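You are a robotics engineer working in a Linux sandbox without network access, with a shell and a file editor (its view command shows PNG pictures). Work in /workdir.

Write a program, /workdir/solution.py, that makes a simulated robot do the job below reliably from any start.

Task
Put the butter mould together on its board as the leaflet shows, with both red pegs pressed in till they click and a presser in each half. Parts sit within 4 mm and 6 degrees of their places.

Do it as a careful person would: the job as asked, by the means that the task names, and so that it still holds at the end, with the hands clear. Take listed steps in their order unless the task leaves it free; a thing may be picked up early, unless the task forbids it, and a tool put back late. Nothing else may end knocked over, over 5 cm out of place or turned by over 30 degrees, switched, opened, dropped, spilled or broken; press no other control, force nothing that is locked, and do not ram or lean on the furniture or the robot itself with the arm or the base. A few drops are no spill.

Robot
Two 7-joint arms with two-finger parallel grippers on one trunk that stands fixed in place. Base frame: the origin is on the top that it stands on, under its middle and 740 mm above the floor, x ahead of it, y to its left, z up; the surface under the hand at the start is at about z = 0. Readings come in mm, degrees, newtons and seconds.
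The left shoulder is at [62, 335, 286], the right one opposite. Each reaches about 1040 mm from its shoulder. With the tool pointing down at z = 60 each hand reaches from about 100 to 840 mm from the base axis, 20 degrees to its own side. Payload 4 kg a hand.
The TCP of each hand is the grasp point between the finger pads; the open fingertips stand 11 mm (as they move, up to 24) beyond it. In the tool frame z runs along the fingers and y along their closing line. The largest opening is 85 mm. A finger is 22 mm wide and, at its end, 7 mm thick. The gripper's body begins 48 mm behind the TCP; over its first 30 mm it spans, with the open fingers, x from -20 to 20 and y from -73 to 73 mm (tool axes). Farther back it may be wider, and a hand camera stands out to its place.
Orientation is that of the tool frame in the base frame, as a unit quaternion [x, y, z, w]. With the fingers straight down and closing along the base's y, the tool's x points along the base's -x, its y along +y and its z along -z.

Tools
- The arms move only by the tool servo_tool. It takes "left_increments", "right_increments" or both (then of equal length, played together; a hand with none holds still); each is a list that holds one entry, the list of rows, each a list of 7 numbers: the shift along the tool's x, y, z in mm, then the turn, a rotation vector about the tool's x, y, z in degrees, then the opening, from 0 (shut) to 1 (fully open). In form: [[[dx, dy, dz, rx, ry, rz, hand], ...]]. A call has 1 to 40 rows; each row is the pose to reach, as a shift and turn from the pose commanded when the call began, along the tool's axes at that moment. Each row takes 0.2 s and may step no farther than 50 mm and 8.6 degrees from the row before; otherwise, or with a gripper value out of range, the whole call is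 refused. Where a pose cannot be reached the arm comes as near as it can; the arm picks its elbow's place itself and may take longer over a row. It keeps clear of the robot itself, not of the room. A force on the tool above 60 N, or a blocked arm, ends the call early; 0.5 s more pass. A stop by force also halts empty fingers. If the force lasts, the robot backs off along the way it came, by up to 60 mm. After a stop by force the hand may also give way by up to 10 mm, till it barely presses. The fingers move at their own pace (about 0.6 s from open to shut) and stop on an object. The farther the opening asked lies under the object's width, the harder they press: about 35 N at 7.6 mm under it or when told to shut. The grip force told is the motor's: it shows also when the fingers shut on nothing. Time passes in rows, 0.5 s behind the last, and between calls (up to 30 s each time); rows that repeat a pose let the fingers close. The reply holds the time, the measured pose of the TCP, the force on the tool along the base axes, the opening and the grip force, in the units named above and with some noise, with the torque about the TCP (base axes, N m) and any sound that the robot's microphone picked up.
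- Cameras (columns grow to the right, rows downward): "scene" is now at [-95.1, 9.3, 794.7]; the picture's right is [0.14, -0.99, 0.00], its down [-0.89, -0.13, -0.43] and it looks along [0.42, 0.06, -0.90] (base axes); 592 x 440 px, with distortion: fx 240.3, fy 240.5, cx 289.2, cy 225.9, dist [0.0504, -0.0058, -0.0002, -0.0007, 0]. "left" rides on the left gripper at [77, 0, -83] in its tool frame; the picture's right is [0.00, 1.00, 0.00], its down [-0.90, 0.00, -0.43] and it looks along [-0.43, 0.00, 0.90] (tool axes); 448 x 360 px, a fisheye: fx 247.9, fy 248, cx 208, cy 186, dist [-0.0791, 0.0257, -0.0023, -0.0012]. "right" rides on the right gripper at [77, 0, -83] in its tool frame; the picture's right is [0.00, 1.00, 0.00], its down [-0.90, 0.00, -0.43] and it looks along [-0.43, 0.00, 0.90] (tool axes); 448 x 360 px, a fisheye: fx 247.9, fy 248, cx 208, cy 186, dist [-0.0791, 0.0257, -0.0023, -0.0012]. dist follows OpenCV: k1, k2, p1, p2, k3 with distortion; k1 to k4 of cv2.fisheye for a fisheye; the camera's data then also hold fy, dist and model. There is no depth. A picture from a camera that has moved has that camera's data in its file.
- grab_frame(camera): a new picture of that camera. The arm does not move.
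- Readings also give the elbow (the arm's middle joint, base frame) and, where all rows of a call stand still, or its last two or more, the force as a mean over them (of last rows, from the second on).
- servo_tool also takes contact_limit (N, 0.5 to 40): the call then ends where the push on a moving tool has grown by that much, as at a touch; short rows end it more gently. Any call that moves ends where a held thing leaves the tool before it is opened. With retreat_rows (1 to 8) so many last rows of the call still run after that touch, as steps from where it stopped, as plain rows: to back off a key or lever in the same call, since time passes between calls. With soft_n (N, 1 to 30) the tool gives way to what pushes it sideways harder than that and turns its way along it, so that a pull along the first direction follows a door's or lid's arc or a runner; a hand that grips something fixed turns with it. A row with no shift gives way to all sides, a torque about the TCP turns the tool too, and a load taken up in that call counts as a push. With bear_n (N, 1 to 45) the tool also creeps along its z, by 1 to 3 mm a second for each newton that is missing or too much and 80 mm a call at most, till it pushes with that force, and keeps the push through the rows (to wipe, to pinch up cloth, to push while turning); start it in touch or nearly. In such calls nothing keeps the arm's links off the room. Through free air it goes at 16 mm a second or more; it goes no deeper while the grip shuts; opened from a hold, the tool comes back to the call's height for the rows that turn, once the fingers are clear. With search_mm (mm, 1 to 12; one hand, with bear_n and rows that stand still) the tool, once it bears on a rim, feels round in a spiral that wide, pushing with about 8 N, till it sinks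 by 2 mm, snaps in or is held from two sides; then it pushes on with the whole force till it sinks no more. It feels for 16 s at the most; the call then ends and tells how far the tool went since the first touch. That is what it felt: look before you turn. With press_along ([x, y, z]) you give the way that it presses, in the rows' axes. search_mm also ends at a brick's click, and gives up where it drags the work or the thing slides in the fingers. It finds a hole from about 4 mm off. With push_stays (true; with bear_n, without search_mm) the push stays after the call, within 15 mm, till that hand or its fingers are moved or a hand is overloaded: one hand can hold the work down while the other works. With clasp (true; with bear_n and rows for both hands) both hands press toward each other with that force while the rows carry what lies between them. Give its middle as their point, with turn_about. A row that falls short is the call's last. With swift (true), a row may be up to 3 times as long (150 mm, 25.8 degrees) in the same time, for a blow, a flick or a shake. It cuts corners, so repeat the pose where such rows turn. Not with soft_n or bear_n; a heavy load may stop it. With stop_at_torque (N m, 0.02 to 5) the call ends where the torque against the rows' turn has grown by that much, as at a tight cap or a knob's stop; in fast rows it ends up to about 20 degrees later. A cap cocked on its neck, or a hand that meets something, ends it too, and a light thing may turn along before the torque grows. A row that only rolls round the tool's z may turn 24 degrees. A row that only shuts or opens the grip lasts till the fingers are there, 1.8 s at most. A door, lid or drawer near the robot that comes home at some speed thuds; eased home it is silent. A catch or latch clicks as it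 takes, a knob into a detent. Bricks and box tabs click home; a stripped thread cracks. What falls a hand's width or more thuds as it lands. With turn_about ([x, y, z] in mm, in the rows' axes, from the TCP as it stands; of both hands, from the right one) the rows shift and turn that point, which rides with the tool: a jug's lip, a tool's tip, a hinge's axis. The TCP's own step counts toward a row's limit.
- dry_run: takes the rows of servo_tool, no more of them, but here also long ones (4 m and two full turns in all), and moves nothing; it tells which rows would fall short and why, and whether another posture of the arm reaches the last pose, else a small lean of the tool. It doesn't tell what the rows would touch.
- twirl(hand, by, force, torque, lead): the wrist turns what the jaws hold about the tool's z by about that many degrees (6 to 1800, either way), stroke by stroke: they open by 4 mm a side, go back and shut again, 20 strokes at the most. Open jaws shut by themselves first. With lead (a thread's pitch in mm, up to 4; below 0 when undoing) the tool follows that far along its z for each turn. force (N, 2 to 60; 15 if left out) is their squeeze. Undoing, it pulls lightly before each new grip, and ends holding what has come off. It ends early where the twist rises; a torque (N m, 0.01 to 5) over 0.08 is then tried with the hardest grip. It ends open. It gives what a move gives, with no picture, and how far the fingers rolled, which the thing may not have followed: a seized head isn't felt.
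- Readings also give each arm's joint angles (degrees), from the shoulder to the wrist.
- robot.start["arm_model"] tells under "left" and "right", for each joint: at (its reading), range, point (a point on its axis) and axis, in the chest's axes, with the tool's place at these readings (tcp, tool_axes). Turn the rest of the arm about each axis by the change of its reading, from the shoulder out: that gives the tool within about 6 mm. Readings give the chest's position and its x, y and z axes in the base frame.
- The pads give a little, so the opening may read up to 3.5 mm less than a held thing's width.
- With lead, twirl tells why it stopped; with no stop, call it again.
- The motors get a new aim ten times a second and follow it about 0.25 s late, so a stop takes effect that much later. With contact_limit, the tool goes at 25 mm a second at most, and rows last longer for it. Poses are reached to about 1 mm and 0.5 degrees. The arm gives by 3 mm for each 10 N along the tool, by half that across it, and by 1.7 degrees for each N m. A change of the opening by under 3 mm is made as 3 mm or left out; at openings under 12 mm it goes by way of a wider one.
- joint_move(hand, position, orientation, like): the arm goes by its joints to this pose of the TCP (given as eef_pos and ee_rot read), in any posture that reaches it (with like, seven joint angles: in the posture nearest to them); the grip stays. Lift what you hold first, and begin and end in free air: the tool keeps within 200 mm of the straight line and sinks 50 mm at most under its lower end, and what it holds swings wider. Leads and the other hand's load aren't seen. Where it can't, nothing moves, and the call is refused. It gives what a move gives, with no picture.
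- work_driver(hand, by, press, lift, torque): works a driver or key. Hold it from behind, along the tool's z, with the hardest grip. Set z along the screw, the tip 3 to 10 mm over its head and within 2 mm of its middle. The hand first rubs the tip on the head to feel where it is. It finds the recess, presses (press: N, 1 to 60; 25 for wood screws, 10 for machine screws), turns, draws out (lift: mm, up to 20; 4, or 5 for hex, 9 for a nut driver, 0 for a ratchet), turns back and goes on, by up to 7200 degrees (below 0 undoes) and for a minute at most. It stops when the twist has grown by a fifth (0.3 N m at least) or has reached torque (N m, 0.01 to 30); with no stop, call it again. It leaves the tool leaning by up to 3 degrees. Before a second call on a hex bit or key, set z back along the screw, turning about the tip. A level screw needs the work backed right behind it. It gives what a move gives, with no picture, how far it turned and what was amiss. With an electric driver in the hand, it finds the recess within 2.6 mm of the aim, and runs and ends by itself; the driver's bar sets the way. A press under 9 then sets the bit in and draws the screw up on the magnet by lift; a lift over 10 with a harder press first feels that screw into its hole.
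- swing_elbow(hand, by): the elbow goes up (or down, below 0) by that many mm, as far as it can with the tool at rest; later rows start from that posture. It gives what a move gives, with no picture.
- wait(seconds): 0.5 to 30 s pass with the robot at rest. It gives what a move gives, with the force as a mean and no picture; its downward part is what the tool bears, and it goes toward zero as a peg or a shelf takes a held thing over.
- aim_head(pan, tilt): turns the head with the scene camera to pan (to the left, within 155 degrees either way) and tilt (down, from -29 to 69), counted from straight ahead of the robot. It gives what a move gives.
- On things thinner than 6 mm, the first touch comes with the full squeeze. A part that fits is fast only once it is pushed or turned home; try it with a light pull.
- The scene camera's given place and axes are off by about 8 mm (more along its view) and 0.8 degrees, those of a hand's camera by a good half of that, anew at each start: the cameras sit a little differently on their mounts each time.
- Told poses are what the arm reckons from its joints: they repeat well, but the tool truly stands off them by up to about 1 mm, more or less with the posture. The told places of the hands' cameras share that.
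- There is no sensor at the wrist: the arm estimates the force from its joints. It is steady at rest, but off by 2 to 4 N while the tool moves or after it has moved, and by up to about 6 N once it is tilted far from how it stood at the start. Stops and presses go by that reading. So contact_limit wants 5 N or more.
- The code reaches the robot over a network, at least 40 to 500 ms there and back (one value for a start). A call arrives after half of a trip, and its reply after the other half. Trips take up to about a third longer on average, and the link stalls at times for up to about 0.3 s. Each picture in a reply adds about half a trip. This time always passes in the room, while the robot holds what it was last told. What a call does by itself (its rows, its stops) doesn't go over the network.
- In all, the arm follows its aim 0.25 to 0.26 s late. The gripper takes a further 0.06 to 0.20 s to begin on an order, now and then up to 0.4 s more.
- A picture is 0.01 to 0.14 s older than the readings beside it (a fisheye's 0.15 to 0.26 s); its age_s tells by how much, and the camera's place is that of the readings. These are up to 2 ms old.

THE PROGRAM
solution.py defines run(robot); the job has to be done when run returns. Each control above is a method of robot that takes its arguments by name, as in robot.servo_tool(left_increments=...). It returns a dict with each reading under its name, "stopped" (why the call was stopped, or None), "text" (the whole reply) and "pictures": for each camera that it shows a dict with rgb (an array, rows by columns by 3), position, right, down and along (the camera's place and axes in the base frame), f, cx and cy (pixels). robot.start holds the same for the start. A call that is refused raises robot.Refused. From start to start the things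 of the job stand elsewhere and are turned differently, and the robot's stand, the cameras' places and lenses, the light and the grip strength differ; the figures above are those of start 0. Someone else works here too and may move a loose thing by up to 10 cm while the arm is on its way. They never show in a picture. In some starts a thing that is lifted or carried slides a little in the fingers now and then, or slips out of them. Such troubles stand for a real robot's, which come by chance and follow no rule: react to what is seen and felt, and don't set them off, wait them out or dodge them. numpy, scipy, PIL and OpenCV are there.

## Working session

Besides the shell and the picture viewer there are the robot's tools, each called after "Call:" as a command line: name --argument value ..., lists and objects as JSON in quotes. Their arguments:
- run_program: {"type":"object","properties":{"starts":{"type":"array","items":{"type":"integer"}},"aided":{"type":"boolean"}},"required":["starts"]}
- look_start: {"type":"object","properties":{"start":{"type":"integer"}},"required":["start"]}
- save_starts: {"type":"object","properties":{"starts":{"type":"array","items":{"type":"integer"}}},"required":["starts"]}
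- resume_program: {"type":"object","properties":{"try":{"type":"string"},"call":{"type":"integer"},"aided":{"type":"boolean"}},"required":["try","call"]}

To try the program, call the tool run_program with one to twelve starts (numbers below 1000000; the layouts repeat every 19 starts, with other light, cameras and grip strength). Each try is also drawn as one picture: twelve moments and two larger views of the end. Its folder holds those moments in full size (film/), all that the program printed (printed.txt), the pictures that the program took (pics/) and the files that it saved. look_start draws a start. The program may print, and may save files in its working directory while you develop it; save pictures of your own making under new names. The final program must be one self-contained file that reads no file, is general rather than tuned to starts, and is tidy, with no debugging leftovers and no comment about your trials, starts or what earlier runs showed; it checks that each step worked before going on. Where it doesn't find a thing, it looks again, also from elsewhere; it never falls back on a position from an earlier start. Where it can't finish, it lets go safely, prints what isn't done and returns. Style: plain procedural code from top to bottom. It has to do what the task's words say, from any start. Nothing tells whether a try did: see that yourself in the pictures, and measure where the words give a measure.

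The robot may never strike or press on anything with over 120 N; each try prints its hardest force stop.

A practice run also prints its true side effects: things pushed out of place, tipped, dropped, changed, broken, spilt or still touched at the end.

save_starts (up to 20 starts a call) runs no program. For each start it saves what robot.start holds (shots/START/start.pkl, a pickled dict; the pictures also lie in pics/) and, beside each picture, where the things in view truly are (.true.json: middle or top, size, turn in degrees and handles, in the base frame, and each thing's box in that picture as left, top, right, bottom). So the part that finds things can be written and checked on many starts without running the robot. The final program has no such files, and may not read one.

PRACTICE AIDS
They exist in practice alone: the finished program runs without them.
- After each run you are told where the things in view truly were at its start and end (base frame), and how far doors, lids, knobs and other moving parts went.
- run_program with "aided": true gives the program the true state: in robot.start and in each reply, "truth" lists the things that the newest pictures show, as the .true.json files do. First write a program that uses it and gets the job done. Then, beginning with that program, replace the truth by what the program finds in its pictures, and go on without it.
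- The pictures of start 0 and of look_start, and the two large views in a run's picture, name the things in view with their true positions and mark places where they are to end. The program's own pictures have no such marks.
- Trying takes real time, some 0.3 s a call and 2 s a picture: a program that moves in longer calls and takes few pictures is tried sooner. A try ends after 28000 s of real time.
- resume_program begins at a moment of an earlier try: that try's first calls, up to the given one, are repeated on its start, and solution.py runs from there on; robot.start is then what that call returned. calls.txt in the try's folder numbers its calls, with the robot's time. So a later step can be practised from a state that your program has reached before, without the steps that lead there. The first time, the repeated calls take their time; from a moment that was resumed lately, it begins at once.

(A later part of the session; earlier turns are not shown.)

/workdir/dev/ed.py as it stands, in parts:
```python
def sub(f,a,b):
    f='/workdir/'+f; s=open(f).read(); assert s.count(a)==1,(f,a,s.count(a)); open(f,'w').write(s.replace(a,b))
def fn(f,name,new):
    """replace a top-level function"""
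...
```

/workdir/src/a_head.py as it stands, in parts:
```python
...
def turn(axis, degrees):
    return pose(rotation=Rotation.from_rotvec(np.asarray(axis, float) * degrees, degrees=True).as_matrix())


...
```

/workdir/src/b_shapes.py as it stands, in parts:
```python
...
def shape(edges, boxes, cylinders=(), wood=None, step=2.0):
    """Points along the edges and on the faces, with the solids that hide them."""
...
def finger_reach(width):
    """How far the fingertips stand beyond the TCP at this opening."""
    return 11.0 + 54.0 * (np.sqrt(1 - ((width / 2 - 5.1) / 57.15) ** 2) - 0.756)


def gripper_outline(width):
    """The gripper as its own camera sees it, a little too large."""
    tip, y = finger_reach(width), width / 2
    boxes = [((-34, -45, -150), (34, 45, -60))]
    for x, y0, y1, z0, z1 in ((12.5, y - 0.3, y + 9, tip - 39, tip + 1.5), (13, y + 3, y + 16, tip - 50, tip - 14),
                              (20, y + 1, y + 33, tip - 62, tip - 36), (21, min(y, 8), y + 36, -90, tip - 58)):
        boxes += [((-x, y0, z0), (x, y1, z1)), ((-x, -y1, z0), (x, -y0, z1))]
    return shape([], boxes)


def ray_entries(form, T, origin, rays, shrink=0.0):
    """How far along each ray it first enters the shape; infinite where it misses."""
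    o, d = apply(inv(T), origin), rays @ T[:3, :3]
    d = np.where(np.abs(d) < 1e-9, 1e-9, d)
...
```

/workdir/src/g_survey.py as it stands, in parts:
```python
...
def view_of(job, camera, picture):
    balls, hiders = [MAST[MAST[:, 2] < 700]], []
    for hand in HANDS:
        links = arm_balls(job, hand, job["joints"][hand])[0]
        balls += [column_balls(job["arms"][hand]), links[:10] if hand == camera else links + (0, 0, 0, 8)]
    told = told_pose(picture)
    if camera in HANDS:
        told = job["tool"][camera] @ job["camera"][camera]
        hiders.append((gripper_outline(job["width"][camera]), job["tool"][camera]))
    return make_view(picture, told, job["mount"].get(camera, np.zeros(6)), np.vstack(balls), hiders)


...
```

```bash
cd /workdir && cat src/h_plan.py src/i_work.py src/z_run.py
```

```text
# ---------------------------------------------------------------- choosing the grip

# The width between the fingers, the lowest that their tips go, where along the part they may be,
# and the directions in which they may close (0 is across the part).
GRIPS = {"plate": (51.0, 2.5, (0,), (0, 180)), "side": (12.0, 26.0, (-18, 18), (0, 180)),
         "end": (22.0, 29.0, (0,), (0, 180)), "divider": (10.0, 17.0, (0,), (0, 180)),
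         "peg": (18.0, 70.5, (0,), range(0, 360, 30)), "presser": (24.0, 47.0, (0,), range(0, 360, 45))}
SPARE = 16.0  # how much wider than a part the fingers open


def grips(kind, tilt):
    """The tool's poses in the part's frame when it leans by this much about its closing line."""
    width, tips, places, spins = GRIPS[kind]
    height = tips + 12 * np.cos(np.radians(tilt)) + 11 * np.sin(np.radians(tilt))
    return [pose((x, 0, height)) @ turn(Z, spin) @ DOWN @ turn(Y, lean) @ pose((0, 0, 12 - finger_reach(width)))
            for x in places for spin in spins for lean in {tilt, -tilt}]


def access(job, hand, kind, T, grip, skip=(), least=1.5):
    """How the hand comes straight down to hold a part that is at T: a dict with the cost, the pose
    over it and the postures there and at the part. None if it can't."""
    arm, tool, width = job["arms"][hand], T @ grip, GRIPS[kind][0]
    joints, cost = postures(arm, tool)
    if not len(joints):
        return None
    load = part_balls(kind, inv(grip))
    rise = SAFE_HEIGHT + 5 - apply(T, SHAPES[kind]["points"])[:, 2].min()
    tools = np.array([shifted(tool, height * Z) for height in (0, 10, 25, 50, 80, rise)])
    clear = tool_clearance(job, tools, np.vstack([hand_balls(width), hand_balls(width + SPARE)]), skip)
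    if clear.min() < least or min(clear[-1], tool_clearance(job, tools[-1], load, skip)[0]) < 4:
        return None
    above, reached = follow(arm, joints, tools[-1], 8)
    room = np.minimum(link_clearance(job, hand, joints), link_clearance(job, hand, above))
    cost = cost + 2 * np.maximum(12 - joint_room(arm, above), 0) + np.maximum(40 - np.minimum(joints, above)[:, 3], 0)
    cost = np.where(reached & (room > 10) & (joint_room(arm, above) > 3), cost + 2 * max(9 - clear.min(), 0), np.inf)
    best = cost.argmin()
    return dict(cost=cost[best], over=tools[-1], above=above[best], below=joints[best]) if cost[best] < np.inf else None


def best_access(job, hand, kind, targets, grip, skip=()):
    """The target that is easiest to come to with this grip, and the access to it; or None."""
    options = [(T, access(job, hand, kind, T, grip, skip, -4.0 if job["held"][hand] else 1.5)) for T in targets]
    now = job["joints"][hand][6] if job["held"][hand] else 0.0
    return min([option for option in options if option[1]], default=None,
               key=lambda option: option[1]["cost"] + 0.02 * abs(option[1]["above"][6] - now))


def direct_plan(job, thing, source, targets):
    """The best hand and grip that take a thing from the source to one of the targets, as a dict; or None."""
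    kind, best = thing["kind"], None
    for tilt in (0, 14, 27, 38):
        if best and best["cost"] < 0.7 * tilt + 4:
            break
        for hand in HANDS:
            for grip in grips(kind, tilt):
                pick = access(job, hand, kind, source, grip, [thing])
                if pick and not (best and best["cost"] < 0.7 * tilt + pick["cost"] + 1):
                    put = best_access(job, hand, kind, targets, grip, [thing])
                    cost = 0.7 * tilt + pick["cost"] + put[1]["cost"] if put else np.inf
                    if cost < (best["cost"] if best else np.inf):
                        best = dict(cost=cost, hand=hand, grip=grip, pick=pick)
    return best


def free_spots(job, thing):
    """Upright poses for a thing on clear parts of the table, those nearest to the middle first."""
    cells = cells_in(job["table"], 30.0)
    balls = np.column_stack([cells + 10 * Z, np.full(len(cells), SHAPES[thing["kind"]]["radius"] + 15)])[:, None]
    boxes = job["room"] + [(T, form["low"], form["high"]) for form, T in solids(job, [thing])]
    fixed = np.vstack([MAST] + [column_balls(arm) for arm in job["arms"].values()])
    cells = cells[(box_clearance(balls, boxes) > 0) & (ball_clearance(balls, fixed) > 20) & inside(job["table"], cells, 130)]
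    cells = cells[np.argsort(np.linalg.norm(cells - (300, 0, 0), axis=1))]
    return [[flat(*cell, yaw) @ S for S in symmetries(thing["kind"])] for cell in cells[:60:3] for yaw in (0, 90)]


def plan_for(job, thing, targets):
    """A plan that brings a thing to a target, or else to a spot on the table from which it can be brought there."""
    plan = direct_plan(job, thing, thing["pose"], targets)
    for spot in free_spots(job, thing) if plan is None and thing["kind"] != "peg" else []:
        plan = direct_plan(job, thing, thing["pose"], spot)
        if plan and direct_plan(job, thing, spot[0], targets):
            return dict(plan, spot=spot)
        plan = None
    return plan


STEPS = [("plate", [flat(0, 0, BOARD_TOP)]),
         ("side", [flat(0, y, BOARD_TOP) for y in (-SIDE_Y, SIDE_Y)]),
         ("end", [flat(x, 0, BOARD_TOP, 90) for x in (-END_X, END_X)]),
         ("divider", [flat(0, 0, PLATE_TOP, 90)]),
         ("peg", [flat(x, 0, WALL_TOP - PEG_SHAFT) for x in (-END_X, END_X)]),
         ("presser", [flat(x, 0, PLATE_TOP) for x in (-HALF_X, HALF_X)])]


# ---------------------------------------------------------------- taking a part and setting it in

ENTRY = {"plate": 9.0, "side": 15.0, "end": 56.0, "divider": 41.0, "peg": PEG_SHAFT, "presser": 41.0}  # how deep it goes
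IN_VIEW = np.array([20, 20, 1, 0.1, 0.1, 20])


def feel_to(job, hand, T, step=15.0, limit=8.0):
    """Moves till the tool touches something. Gives how far it stays over T."""
    stopped = glide(job, hand, [T], step=step, contact_limit=limit)
    return job["tool"][hand][2, 3] - T[2, 3] if stopped else 0.0


def holding(job, hand):
    return -5.0 < job["width"][hand] - GRIPS[job["held"][hand]["kind"]][0] < 3.0


def look_at_load(job, hand):
    """Takes a picture, and measures in it how the part sits in the fingers."""
    if not holding(job, hand):
        raise RuntimeError("the part is no longer in the fingers")
    thing, view, tool, others = job["held"][hand], look(job, hand), job["tool"][hand], solids(job)
    kind, T = thing["kind"], tool @ thing["in_hand"]
    along = unit(np.cross(tool[:3, 1], T[:3, 2]))
    frame = pose(tool[:3, 3], np.column_stack([along, tool[:3, 1], np.cross(along, tool[:3, 1])]))
    slack = np.array([8, 1, 8, 1.5, 8, {"presser": 15, "peg": 0}.get(kind, 1)])
    fit = lambda T, slack: fit_pose(alone(kind), T, [view], others, slack, axes=frame[:3, :3], reaches=(4, 2.5, 1.5, 1, 1))
    fits = [fit(T, np.minimum(slack, limit)) for limit in ((0.5, 1, 0.5, 1, 0.15, 15), (0.3, 1, 8, 1, 0.15, 15), slack)]
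    fits = [(T, quality + favour) for (T, quality), favour in zip(fits, (0.09, 0.05, 0.0))]
    if max(quality for _, quality in fits) < 0.72:
        slides = [frame @ pose((x, 0, z)) @ turn(Y, angle) @ inv(frame) @ T for x in range(-14, 15, 2)
                  for z in range(-16, 9, 2) for angle in range(-24, 25, 3)]
        fits += [fit(T, slack) for T in best_poses(SHAPES[kind], np.array(slides), [view], [depth_image(view, others)], 4, 3.0)]
    T, quality = max(fits, key=lambda fit: fit[1])
    if quality < 0.45:
        raise RuntimeError("the part isn't seen in the fingers")
    thing["in_hand"] = inv(tool) @ T
    view["hiders"].append((SHAPES[kind], T))
    return view


def take(job, thing, plan):
    """Grips a thing as planned and lifts it."""
    hand, grip, way, kind = plan["hand"], plan["grip"], plan["pick"], thing["kind"]
    width, tips = GRIPS[kind][:2]
    planned = thing["pose"]
    travel(job, hand, way["over"], way["above"], width + SPARE, [way["below"]])
    for height in (SHAPES[kind]["high"][2] - tips + 15, 0.0):
        if not relocate(job, thing, [look(job, hand)]):
            job["doubted"].append(thing)
            raise RuntimeError(f"the {kind} isn't where it was")
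        if max(np.divide(gap(planned, thing["pose"]), (7, 5))) > 1:
            raise RuntimeError(f"the {kind} has been moved")
        tool = shifted(thing["pose"] @ grip, height * Z)
        feel_to(job, hand, shifted(tool, (job["aim"][hand][2, 3] - tool[2, 3] - 6) * Z))
        if feel_to(job, hand, tool) > 3:
            raise RuntimeError(f"the fingers met something on their way to the {kind}")
    set_opening(job, hand, 0.0)
    forget(job, thing)
    job["held"][hand] = dict(kind=kind, in_hand=inv(grip), near=thing["pose"])
    lift(job, hand)
    look_at_load(job, hand)


def lift(job, hand):
    """Raises the hand straight up till all that it carries is over the things on the table."""
    balls = posed_balls(riding_balls(job, hand), job["aim"][hand])[0]
    rise = SAFE_HEIGHT + 3 - (balls[:, 2] - balls[:, 3]).min()
    if rise > 3:
        glide(job, hand, [shifted(job["aim"][hand], rise * share * Z) for share in (0.1, 0.25, 1)], step=max(rise / 5, 5))


def carry(job, hand, wanted):
    """The tool's pose that puts the held part at the wanted pose."""
    return wanted @ inv(job["tool"][hand] @ job["held"][hand]["in_hand"]) @ job["aim"][hand]


def let_go(job, hand, T):
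    """Opens the fingers a little and rises; the part stays at T."""
    thing = dict(kind=job["held"][hand]["kind"], pose=T)
    set_opening(job, hand, GRIPS[thing["kind"]][0] + 12)
    job["held"][hand] = None
    job["things"].append(thing)
    lift(job, hand)
    return thing


def come_over(job, hand, targets):
    """Carries the held part over the target that is easiest to come to, and gives that one; None if there is none."""
    thing = job["held"][hand]
    option = best_access(job, hand, thing["kind"], targets, inv(thing["in_hand"]))
    if option is None:
        return None
    target, way = option
    travel(job, hand, way["over"], way["above"], beyond=[way["below"]])
    return target


def line_up(job, hand, place):
    """Brings the held part to just over the way into its place. Gives its seat on the board, None if out of reach."""
    board, kind = of_kind(job, "board")[0], job["held"][hand]["kind"]
    for _ in range(4):
        planned = board["pose"]
        target = come_over(job, hand, [planned @ place @ S for S in symmetries(kind)])
        if target is None:
            return None
        seat = inv(planned) @ target
        for height in (22.0, 8.0, 6.0, 6.0, 6.0):
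            if not relocate(job, board, [look_at_load(job, hand)], IN_VIEW):
                job["doubted"].append(board)
                raise RuntimeError("the board isn't where it was")
            if max(np.divide(gap(planned, board["pose"]), (8, 5))) > 1:
                break
            wanted = shifted(board["pose"] @ seat, (ENTRY[kind] + height) * Z)
            off = twist(inv(wanted) @ job["tool"][hand] @ job["held"][hand]["in_hand"])
            if height < 8 and np.hypot(*off[:2]) < 1.5 and np.linalg.norm(off[3:]) < 1.5:
                return seat
            if feel_to(job, hand, carry(job, hand, wanted)) > 3:
                break
        lift(job, hand)
    raise RuntimeError(f"the {kind} can't be lined up with its place")


def press_down(job, hand, force, **options):
    """Bears straight down with this force for a moment."""
    down = (job["aim"][hand][:3, :3].T @ -Z).tolist()
    glide(job, hand, [job["aim"][hand]], rest=9, bear_n=force, press_along=down, **options)
    job["aim"][hand] = job["tool"][hand]


def set_in(job, hand, seat):
    """Lowers the lined-up part into its seat. Gives how far it stays over it."""
    board, thing = of_kind(job, "board")[0], job["held"][hand]
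    target = board["pose"] @ seat
    home, clicks = carry(job, hand, target), job["clicks"]
    over = lambda: (job["tool"][hand] @ thing["in_hand"])[2, 3] - target[2, 3]
    outward = 2.0 * unit(board["pose"][:3, :2] @ seat[:2, 3]) * (thing["kind"] == "side")
    way = [outward + (over() - 3) * Z, outward + 12.5 * Z, 10 * Z] if outward.any() else [(over() - 3) * Z]
    glide(job, hand, [shifted(home, shift) for shift in way + [-4 * Z]], step=3.0, contact_limit=7.0)
    if over() > 1.5:
        press_down(job, hand, 13)
    if over() > (PEG_SHAFT - 8 if thing["kind"] == "peg" else 3.5):
        press_down(job, hand, 13, search_mm=4)
    for force in (20, 25, 32, 38, 45, 45) if thing["kind"] == "peg" and over() < PEG_SHAFT - 8 else ():
        if job["clicks"] == clicks:
            press_down(job, hand, force)
    return over()


def check_seat(job, thing, seat, view):
    """Looks whether a part sits in its seat; then it belongs to the mould."""
    board, others = of_kind(job, "board")[0], solids(job, [thing])
    if not relocate(job, board, [view], IN_VIEW):
        return False
    slack = np.array([3, 3, 3, 2, 2, 3 * (thing["kind"] != "peg")])
    (_, seated), (T, free) = [fit_pose(alone(thing["kind"]), board["pose"] @ seat, [view], others, share * slack,
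                                       reaches=(4, 2.5, 1.5, 1, 1)) for share in (0.1, 1)]
    distance, angle = gap(T, board["pose"] @ seat)
    thing["pose"] = T
    if seated > max(0.45, free - 0.1) or (free > 0.5 and distance < 4 and angle < 3.5):
        thing.update(place=seat, pose=board["pose"] @ seat)
    return "place" in thing


def put_down(job, hand, targets):
    """Stands the held part on the table at one of the targets."""
    target = come_over(job, hand, targets)
    if target is None:
        raise RuntimeError("the part can't be put down")
    look_at_load(job, hand)
    feel_to(job, hand, shifted(carry(job, hand, target), 8 * Z))
    feel_to(job, hand, shifted(carry(job, hand, target), -4 * Z), step=3.0, limit=6.0)
    let_go(job, hand, target)


def fill(job, kind, place):
    """One attempt to bring a part of this kind into its place, or at least nearer to that."""
    while job["doubted"]:
        look_again(job, job["doubted"].pop())
    if any(missing(job, part) for part in PARTS):
        survey(job)
    board = of_kind(job, "board")[0]
    targets = [board["pose"] @ place @ S for S in symmetries(kind)]
    hand = next((hand for hand in HANDS if job["held"][hand]), None)
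    if hand is None:
        plans = [(plan_for(job, thing, targets), thing) for thing in of_kind(job, kind) if "place" not in thing]
        plans = [option for option in plans if option[0]]
        if not plans:
            raise RuntimeError(f"no hand can bring the {kind} to its place")
        plan, thing = min(plans, key=lambda option: option[0]["cost"])
        hand = plan["hand"]
        take(job, thing, plan)
        if "spot" in plan:
            return put_down(job, hand, plan["spot"])
    seat = line_up(job, hand, place)
    if seat is None:
        raise RuntimeError("out of reach")
    if set_in(job, hand, seat) > 3.5:
        raise RuntimeError(f"the {kind} doesn't go in")
    thing = let_go(job, hand, board["pose"] @ seat)
    if not check_seat(job, thing, seat, look(job, hand)):
        job["doubted"].append(thing)
        raise RuntimeError(f"the {kind} isn't seen in its seat")


def recover(job):
    """After a mishap: empty hands open, and both go up."""
    for hand in HANDS:
        job["aim"][hand] = job["tool"][hand]
        if job["held"][hand] and not holding(job, hand):
            job["held"][hand] = None
        lift(job, hand)


def open_steps(job):
    """The kinds and places that are still to be filled, in the leaflet's order."""
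    filled = [(thing["kind"], thing["place"]) for thing in job["things"] if "place" in thing]
    return [(kind, place) for kind, places in STEPS for place in places
            if not any(kind == k and gap(place, seat)[0] < 5 for k, seat in filled)]


def run(robot):
    job = new_job(robot)
    find_room(job)
    survey(job)
    troubles = 0
    while open_steps(job) and troubles < 5:
        try:
            fill(job, *open_steps(job)[0])
        except (RuntimeError, robot.Refused) as trouble:
            print(trouble)
            troubles += 1
            if "not found" in str(trouble): return
            recover(job)
```

```bash
cd /workdir && cat dev/dbg.py dev/ed.py dev/tr.sh dev/lib.py dev/show.py dev/z.py; ls runs dev
```

```text
# ---- development hooks
import pickle, time, traceback, re
np.set_printoptions(precision=1, suppress=True, linewidth=200)
_N = [0, 0]
def _say(*a):
    with open("trace.txt", "a") as f:
        print(f"[{_N[1]}]", *a, file=f)
def _state(job):
    cp = lambda t: t and {k: (v.copy() if hasattr(v, "copy") else v) for k, v in t.items()}
    return dict(things=[cp(t) for t in job["things"]], held={h: cp(t) for h, t in job["held"].items()},
                **{k: (dict(job[k]) if isinstance(job[k], dict) else job[k]) for k in ("tool", "joints", "width", "mount", "wood", "camera", "opening", "aim", "table", "room", "clicks", "doubted", "arms", "force") if k in job})
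class _Spy:
    def __init__(self, robot): self._r = robot; self.start = robot.start; self.Refused = robot.Refused; self.job = None
    def __getattr__(self, name):
        def call(**kw):
            reply = getattr(self._r, name)(**kw); _N[1] += 1
            if name == "grab_frame":
                c = kw["camera"]; st = [f.name for f in traceback.extract_stack()][-5:-1]
                with open("log.pkl", "ab") as f:
                    pickle.dump(dict(camera=c, picture=reply["pictures"][c], state=_state(self.job), truth=reply.get("truth"), stack=st, call=_N[1]), f)
                _say(f"pic {_N[0]} {c} {'/'.join(st[-3:])}"); _N[0] += 1
            elif name != "dry_run":
                extra = {k: v for k, v in kw.items() if "incre" not in k and k not in ("position", "orientation", "like", "press_along")}
                h = "left" if "left_increments" in kw or kw.get("hand") == "left" else "right"
                snd = [l for l in reply["text"].split("\n") if re.search("sound|click|thud|hear", l)]
                if reply["stopped"] or snd or "bear_n" in kw or name != "servo_tool":
                    _say(name, h, extra, "STOP:", (reply["stopped"] or "")[:60], "pos", np.array(reply[h + "_eef_pos"]), "F", np.array(reply[h + "_ft_force"]), "w", round(reply[h + "_width"], 1), snd)
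                if "search_mm" in kw: _say("   text:", [l for l in reply["text"].split("\n") if not re.match("left_|right_|chest|head|time", l)])
            elif "short" in reply["text"]: _say("dry:", reply["text"][:200])
            return reply
        return call
def _wrap(name, show):
    inner = globals()[name]
    def outer(*a, **k):
        t = time.time(); r = inner(*a, **k); _say(name, show(r, *a, **k), f"({time.time() - t:.1f}s)"); return r
    globals()[name] = outer
_new_job = new_job
def new_job(robot):
    spy = _Spy(robot); spy.job = _new_job(spy); return spy.job
_Q = []
_fit = fit_pose
def fit_pose(*a, **k):
    r = _fit(*a, **k); _Q.append(round(float(r[1]), 2)); return r
def _qs():
    q = list(_Q); _Q.clear(); return q[-6:]
_xy = lambda T: np.r_[T[:3, 3], yaw_of(T), np.degrees(np.arccos(np.clip(T[2, 2], -1, 1)))]
_wrap("find_mount", lambda r, *a: r)
_wrap("survey", lambda r, job, *a, **k: (_qs() and "") or " ".join(f"{t['kind']}{_xy(t['pose']).round()}" for t in job["things"]))
_wrap("relocate", lambda r, job, thing, *a, **k: f"{thing['kind']} {r} {_xy(thing['pose'])} q{_qs()}")
_wrap("look_at_load", lambda r, job, hand: f"w{job['width'][hand]:.1f} {twist(DOWN @ job['held'][hand]['in_hand'] @ (np.eye(4) if job['held'][hand]['in_hand'][1, 1] > 0 else turn(Z, 180)))} q{_qs()}")
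_wrap("plan_for", lambda r, job, thing, *a: r and f"{thing['kind']} {r['hand']} tilt {np.degrees(np.arccos(min(1, -r['grip'][2, 2]))):.0f} cost {r['cost']:.0f} {[k for k in r if k not in ('hand', 'grip', 'cost', 'pick')]}")
_wrap("set_in", lambda r, *a: f"over {r:.1f}")
_wrap("check_seat", lambda r, job, thing, seat, *a: f"{thing['kind']} {r} q{_qs()} {twist(inv(of_kind(job, 'board')[0]['pose'] @ seat) @ _LAST[0])}")
_LAST = [None]
_fit2 = fit_pose
def fit_pose(*a, **k):
    r = _fit2(*a, **k); _LAST[0] = r[0]; return r
_carry = carry
def carry(job, hand, wanted):
    _say("   off", twist(inv(wanted) @ job["tool"][hand] @ job["held"][hand]["in_hand"])); return _carry(job, hand, wanted)
_print = print
def print(*a, **k):
    if "file" not in k: _say("PRINT", *a)
    _print(*a, **k)
def sub(f,a,b):
    f='/workdir/'+f; s=open(f).read(); assert s.count(a)==1,(f,a,s.count(a)); open(f,'w').write(s.replace(a,b))
def fn(f,name,new):
    """replace a top-level function"""
    import re
    f='/workdir/'+f; s=open(f).read()
    m=re.search(r'^def '+name+r'\(.*?(?=^\S|\Z)',s[:],re.S|re.M)
    assert m,(f,name)
    # extend over the def line itself
    i=s.index('def '+name+'('); j=i+4
    m=re.search(r'\n\n\n(?=\S)|\n\n(?=# ---)|\Z',s[j:]); j+=m.start()
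    rest=s[j:]
    open(f,'w').write(s[:i]+new.strip('\n')+(rest if rest else '\n')) if new.strip() else open(f,'w').write(s[:i]+rest.lstrip('\n'))
# tr.sh run pattern: brief trace
grep -E "${2:-find_mount|survey |PRINT|set_in|check_seat|bear_n|False|joint_move|dry|thud|click}" /workdir/runs/$1*/trace.txt | cut -c1-${3:-200}
import glob,pickle,json,sys,time
for _f in sorted(glob.glob('/workdir/src/[a-y]*_*.py')): exec(compile(open(_f).read(),_f,'exec'))
np.set_printoptions(precision=2,suppress=True,linewidth=200)
CAMT=pose((77,0,-83),Rotation.from_matrix(np.column_stack([(0,1,0),(-.902,0,-.4316),(-.4316,0,.902)])).as_matrix())
def draw(view,items,others=[],sc=2,crop=None,grip=False,gain=1.0):
    im=cv2.resize(np.ascontiguousarray(view['rgb'][:,:,::-1]),None,fx=sc,fy=sc,interpolation=cv2.INTER_CUBIC)
    if gain!=1: im=(255*(im/255)**(1/gain)).astype(np.uint8)
    allp=[]
    if grip:
        uv=np.stack(np.meshgrid(np.arange(448),np.arange(360)),-1).reshape(-1,2).astype(float)
        f,T=view['hiders'][0]; m=np.isfinite(ray_entries(f,T,view['T'][:3,3],rays_of(view,uv))).reshape(360,448)
        m=cv2.resize(m.astype(np.uint8),None,fx=sc,fy=sc,interpolation=cv2.INTER_NEAREST); im[cv2.morphologyEx(m,cv2.MORPH_GRADIENT,np.ones((2,2)))>0]=(255,0,255)
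    for k,(pieces,T) in enumerate(items):
        oth=others+[(f,TT@P) for j,(pc,TT) in enumerate(items) if j!=k for f,P in pc]
        e=visible_edges(view,pieces,T,oth)
        if len(e['points'])<1: continue
        off,cl=nearest_edges(view,e,1)
        for p,o,c,cr in zip(e['pixels'],off,cl,e['crowded']):
            col=(255,200,0) if cr else (0,255,0) if abs(o)<1.2 and c>.3 else (0,0,255)
            q=((p+.5)*sc-.5); cv2.circle(im,(int(round(q[0]*16)),int(round(q[1]*16))),12,col,-1,cv2.LINE_AA,4)
        allp.append(e['pixels'])
    if crop and allp:
        a=np.vstack(allp); c=((a.min(0)+a.max(0))/2*sc).astype(int); im=cv2.copyMakeBorder(im,crop,crop,crop,crop,0)[c[1]+crop//2:c[1]+crop//2+crop,c[0]+crop//2:c[0]+crop//2+crop]
    return im
def stack(ims,cols,out='/workdir/dev/m.png',labels=None):
    H=max(i.shape[0] for i in ims);W=max(i.shape[1] for i in ims)
    ims=[cv2.copyMakeBorder(i,0,H-i.shape[0]+2,0,W-i.shape[1]+2,0) for i in ims]
    for i,l in zip(ims,labels or []): cv2.putText(i,str(l),(3,14),0,.5,(0,255,255),1)
    while len(ims)%cols: ims.append(np.zeros_like(ims[0]))
    cv2.imwrite(out,np.vstack([np.hstack(ims[i:i+cols]) for i in range(0,len(ims),cols)]))
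def one(k): return [(SHAPES[k],np.eye(4))]
def readlog(folder):
    out=[]
    with open(folder+'/log.pkl','rb') as f:
        while True:
            try: out.append(pickle.load(f))
            except EOFError: return out

class _R: pass
def job_for(start):
    r=_R(); r.start=pickle.load(open(f'/workdir/shots/{start%19}/start.pkl','rb')); return new_job(r)
def logview(job,e,mount=None):
    job['joints']=dict(e['joints']); c=e['camera']
    if c!='scene': job['tool'][c]=e['tool']; job['width'][c]=e['width']
    if mount is not None: job['mount'][c]=mount
    v=view_of(job,c,e['picture']); v['rgb']=np.asarray(e['picture']['rgb']); v['tool']=e['tool']; return v
KIND={"mould board":"board","carved plate":"plate","long side board":"side","thick end board":"end","thin divider":"divider","locking peg":"peg","butter presser":"presser","draining rack":"rack","peg block":"block","leaflet":"leaflet","cream crock":"crock","butter crock":"jar"}
def truths(lists):
    out={}
    for L in lists:
        for t in L or []:
            out[(t['name'],tuple(t['centre']))]=(KIND[t['name']],flat(*t['centre'][:2],t['foot_top_z'][0],t['yaw']))
    return list(out.values())
SURVEYS=sorted(glob.glob('/workdir/runs/00[67]_start*'))
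def start_of(f): return int(f.split('start')[-1])
def truth_job(s):
    job=job_for(s); find_room(job)
    ls=[json.load(open(f))['things'] for f in glob.glob(f'/workdir/shots/{s%19}/pics/*.true.json')]
    for f in SURVEYS:
        if start_of(f)%19==s%19: ls+=[e['truth'] for e in readlog(f)]
    for k,T in truths(ls):
        if k!='leaflet': job['things'].append(dict(kind='crock' if k=='jar' else k,pose=T))
    return job
def replay(e):
    import copy
    job=copy.deepcopy(e['state']); job['robot']=None
    v=view_of(job,e['camera'],e['picture']); v['rgb']=np.asarray(e['picture']['rgb'])
    if 'table' in job: add_clues(v,bare_wood(v,job['table'],job['wood'].get(e['camera']))[1])
    return job,v
def items_of(job):
    it=[(one(t['kind']),t['pose']) for t in job['things']]
    return it+[(one(t['kind']),job['tool'][h]@t['in_hand']) for h,t in job['held'].items() if t]
exec(open('/workdir/dev/lib.py').read())
# show.py run mode cols scale pics...   mode: r raw, o overlay, g overlay+gripper
L=readlog(glob.glob(f'/workdir/runs/{sys.argv[1]}*')[0]); mode=sys.argv[2]; ims=[]; sc=float(sys.argv[4])
for i in sys.argv[5:]:
    job,v=replay(L[int(i)])
    ims.append(draw(v,[] if mode=='r' else items_of(job),sc=sc,grip=mode=='g',gain=1.15))
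stack(ims,int(sys.argv[3]),labels=sys.argv[5:])
exec(open('/workdir/dev/lib.py').read())
# z.py run scale x0 y0 x1 y1 pics... : raw and overlay crops
L=readlog(glob.glob(f'/workdir/runs/{sys.argv[1]}*')[0]); sc=float(sys.argv[2]); x0,y0,x1,y1=[int(float(a)*sc) for a in sys.argv[3:7]]; ims=[]; lab=[]
for i in sys.argv[7:]:
    job,v=replay(L[int(i)])
    for it in ([],items_of(job)):
        ims.append(draw(v,it,sc=sc,gain=1.15)[y0:y1,x0:x1]); lab.append(i)
stack(ims,max(2,int(1700//(x1-x0))//2*2),labels=lab)
dev:
base.py
build.sh
cal0.py
cam.py
collect.py
colours.pkl
dbg.py
dump.py
ed.py
fix0.pkl
k0.py
kin.py
lib.py
m.png
m1.png
m1.py
m2.png
m2.py
m3.py
m4.py
meas.py
mont.py
mounts.pkl
ov.py
ov0.png
ov1.png
ov2.png
ov3.png
show.py
t1.py
t10.py
t11.py
t12.py
t13.py
t14.py
t15.py
t16.py
t17.py
t18.py
t2.py
t3.py
t4.py
t5.py
t6.py
t7.py
t8.py
t9.py
tr.sh
z.py

runs:
002_start1
003_start0
004_start0
005_start0
006_start0
006_start1
006_start5
007_start21
007_start22
007_start23
007_start25
007_start26
007_start27
007_start29
007_start9
008_start2
009_start2
009_start3
009_start4
010_start3
010_start4
010_start6
011_start2
011_start7
012_start7
013_start2
013_start7
014_start7
```

View /workdir/start0/pics/000_scene.png

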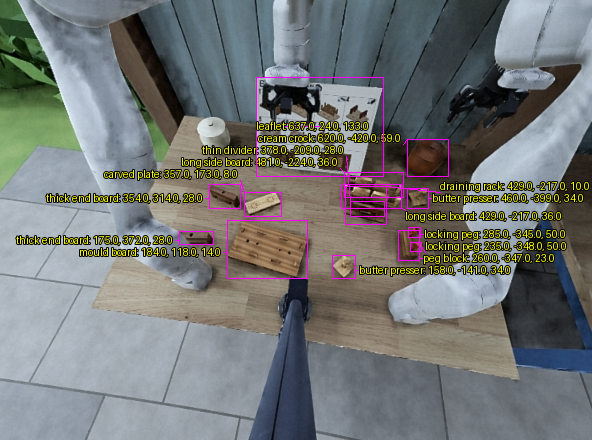

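```bash
cd /workdir && python dev/show.py 013_start7 g 2 2 49 52 && ls runs/013_start7 && sh dev/tr.sh 013_start7 "pic|look_at_load|set_in" 150 | tail -50
```

```text
calls.txt
film
film.png
log.pkl
pics
printed.txt
solution.py
trace.txt
[163] set_in over -0.6 (9.3s)
[166] pic 46 left run/fill/look
[174] pic 47 left fill/take/look
[177] pic 48 left fill/take/look
[182] pic 49 left outer/look_at_load/look
[182] look_at_load w10.0 [ 11.    0.2 -45.4  -0.4 -15.    0. ] q[0.52, 0.47, 0.78] (1.0s)
[187] pic 50 left outer/look_at_load/look
[187] look_at_load w10.0 [ 10.3   0.2 -47.   -0.4 -14.6   0.1] q[0.43, 0.74, 0.85] (1.0s)
[189] pic 51 left outer/look_at_load/look
[189] look_at_load w10.0 [ 10.2   0.2 -47.   -0.4 -14.6   0. ] q[0.84, 0.84, 0.84] (0.9s)
[191] pic 52 left outer/look_at_load/look
[191] look_at_load w10.0 [ 10.1   0.1 -47.   -0.4 -14.6   0.1] q[0.81, 0.8, 0.81] (1.0s)
[192] set_in over -3.9 (8.5s)
[195] pic 53 left run/fill/look
[198] pic 54 right fill/take/look
[201] pic 55 right fill/take/look
[206] pic 56 right outer/look_at_load/look
[206] look_at_load w18.0 [-20.4   0.5 -94.4   3.6  13.7  29.9] q[0.81, 0.78, 0.83] (1.0s)
[215] pic 57 right outer/look_at_load/look
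[215] look_at_load w18.0 [-20.4   0.4 -94.5   3.4  13.7  29.9] q[0.78, 0.78, 0.74] (0.9s)
[217] pic 58 right outer/look_at_load/look
[217] look_at_load w18.0 [-20.4   0.3 -94.5   3.4  13.7  29.9] q[0.81, 0.81, 0.82] (0.9s)
[219] pic 59 right outer/look_at_load/look
[219] look_at_load w18.0 [-20.5   0.2 -94.5   3.3  13.8  29.9] q[0.77, 0.77, 0.77] (1.2s)
[222] set_in over -0.3 (27.2s)
[232] pic 60 left fill/take/look
[239] pic 61 right look_again/visit_station/look
[244] pic 62 right look_again/visit_station/look
[249] pic 63 left look_again/visit_station/look
[255] pic 64 left look_again/visit_station/look
[260] pic 65 right survey/visit_station/look
[266] pic 66 right survey/visit_station/look
[269] pic 67 right survey/visit_station/look
[274] pic 68 right survey/visit_station/look
[277] pic 69 left survey/visit_station/look
[282] pic 70 left survey/visit_station/look
[287] pic 71 right survey/visit_station/look
[292] pic 72 right survey/visit_station/look
[295] pic 73 left survey/visit_station/look
[301] pic 74 left survey/visit_station/look
[306] pic 75 right survey/visit_station/look
[311] pic 76 right survey/visit_station/look
[316] pic 77 right survey/visit_station/look
[321] pic 78 right survey/visit_station/look
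[324] pic 79 right survey/visit_station/look
[330] pic 80 right survey/visit_station/look
[333] pic 81 left survey/visit_station/look
[338] pic 82 left survey/visit_station/look
[341] pic 83 left survey/visit_station/look
[346] pic 84 left survey/visit_station/look
```

View /workdir/dev/m.png

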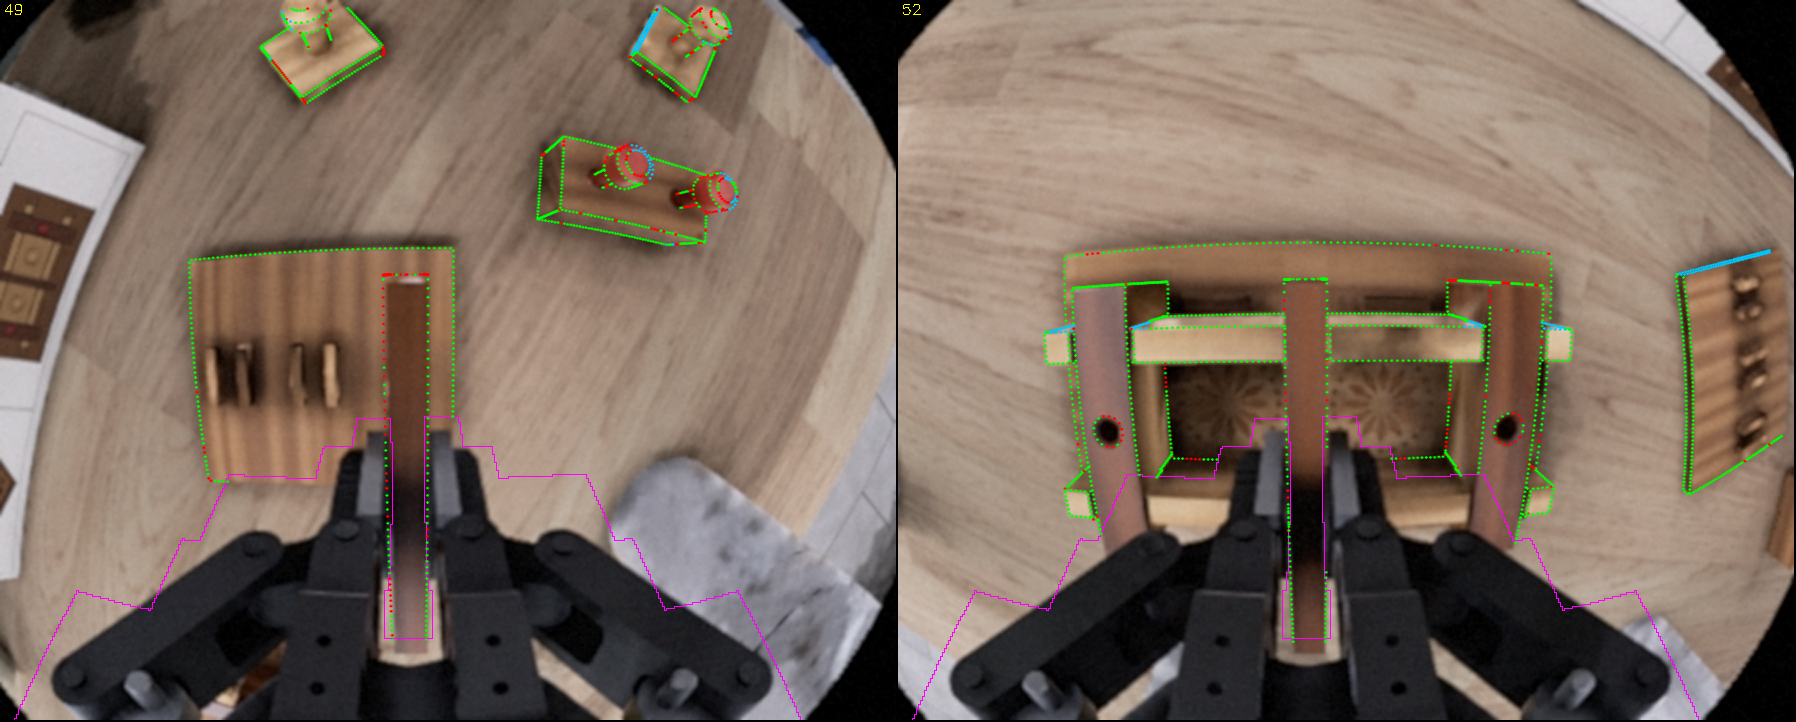

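```bash
cd /workdir && cp -r src /tmp/src_before_outline && cat > /tmp/e.py <<'EOF'
exec(open('/workdir/dev/ed.py').read())
fn('src/b_shapes.py','gripper_outline','''
def gripper_outline(width):
    """The gripper's palm, pads and links, a little too large; its x points back along the tool and its z to the camera."""
    back, y = -finger_reach(width), width / 2
    swing = np.arcsin((y - 5.1) / 57.15)
    inner, outer = (back + 44.7, y + 7.6), (back + 51.2, y + 25.5)
    elbow = (83.2 - 31.8 * np.sin(0.59 - swing), 30.6 + 31.8 * np.cos(0.59 - swing))
    links = [((76.7, 12.7), inner, 7, 20), (elbow, outer, 8.5, 14.5), (outer, inner, 7, 9), (inner, (back + 21, y + 9), 7, 9)]
    boxes = [((61, -45, -30), (150, 45, 30))] + [((back - 1, a, -12), (back + 39, b, 12))
                                                 for a, b in ((y - 0.3, y + 8.3), (-y - 8.3, -y + 0.3))]
    return shape([], boxes, [(x, side * y, radius, -half, half) for a, b, radius, half in links for side in (-1, 1)
                             for x, y in np.linspace(a, b, int(np.hypot(*np.subtract(a, b)) / radius) + 1)])
''')
sub('src/g_survey.py','hiders.append((gripper_outline(job["width"][camera]), job["tool"][camera]))','hiders.append((gripper_outline(job["width"][camera]), job["tool"][camera] @ turn(Y, 90)))')
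EOF
python /tmp/e.py && python dev/show.py 013_start7 g 3 1.4 47 49 56 60 62 20
```

```text
(no output)
```

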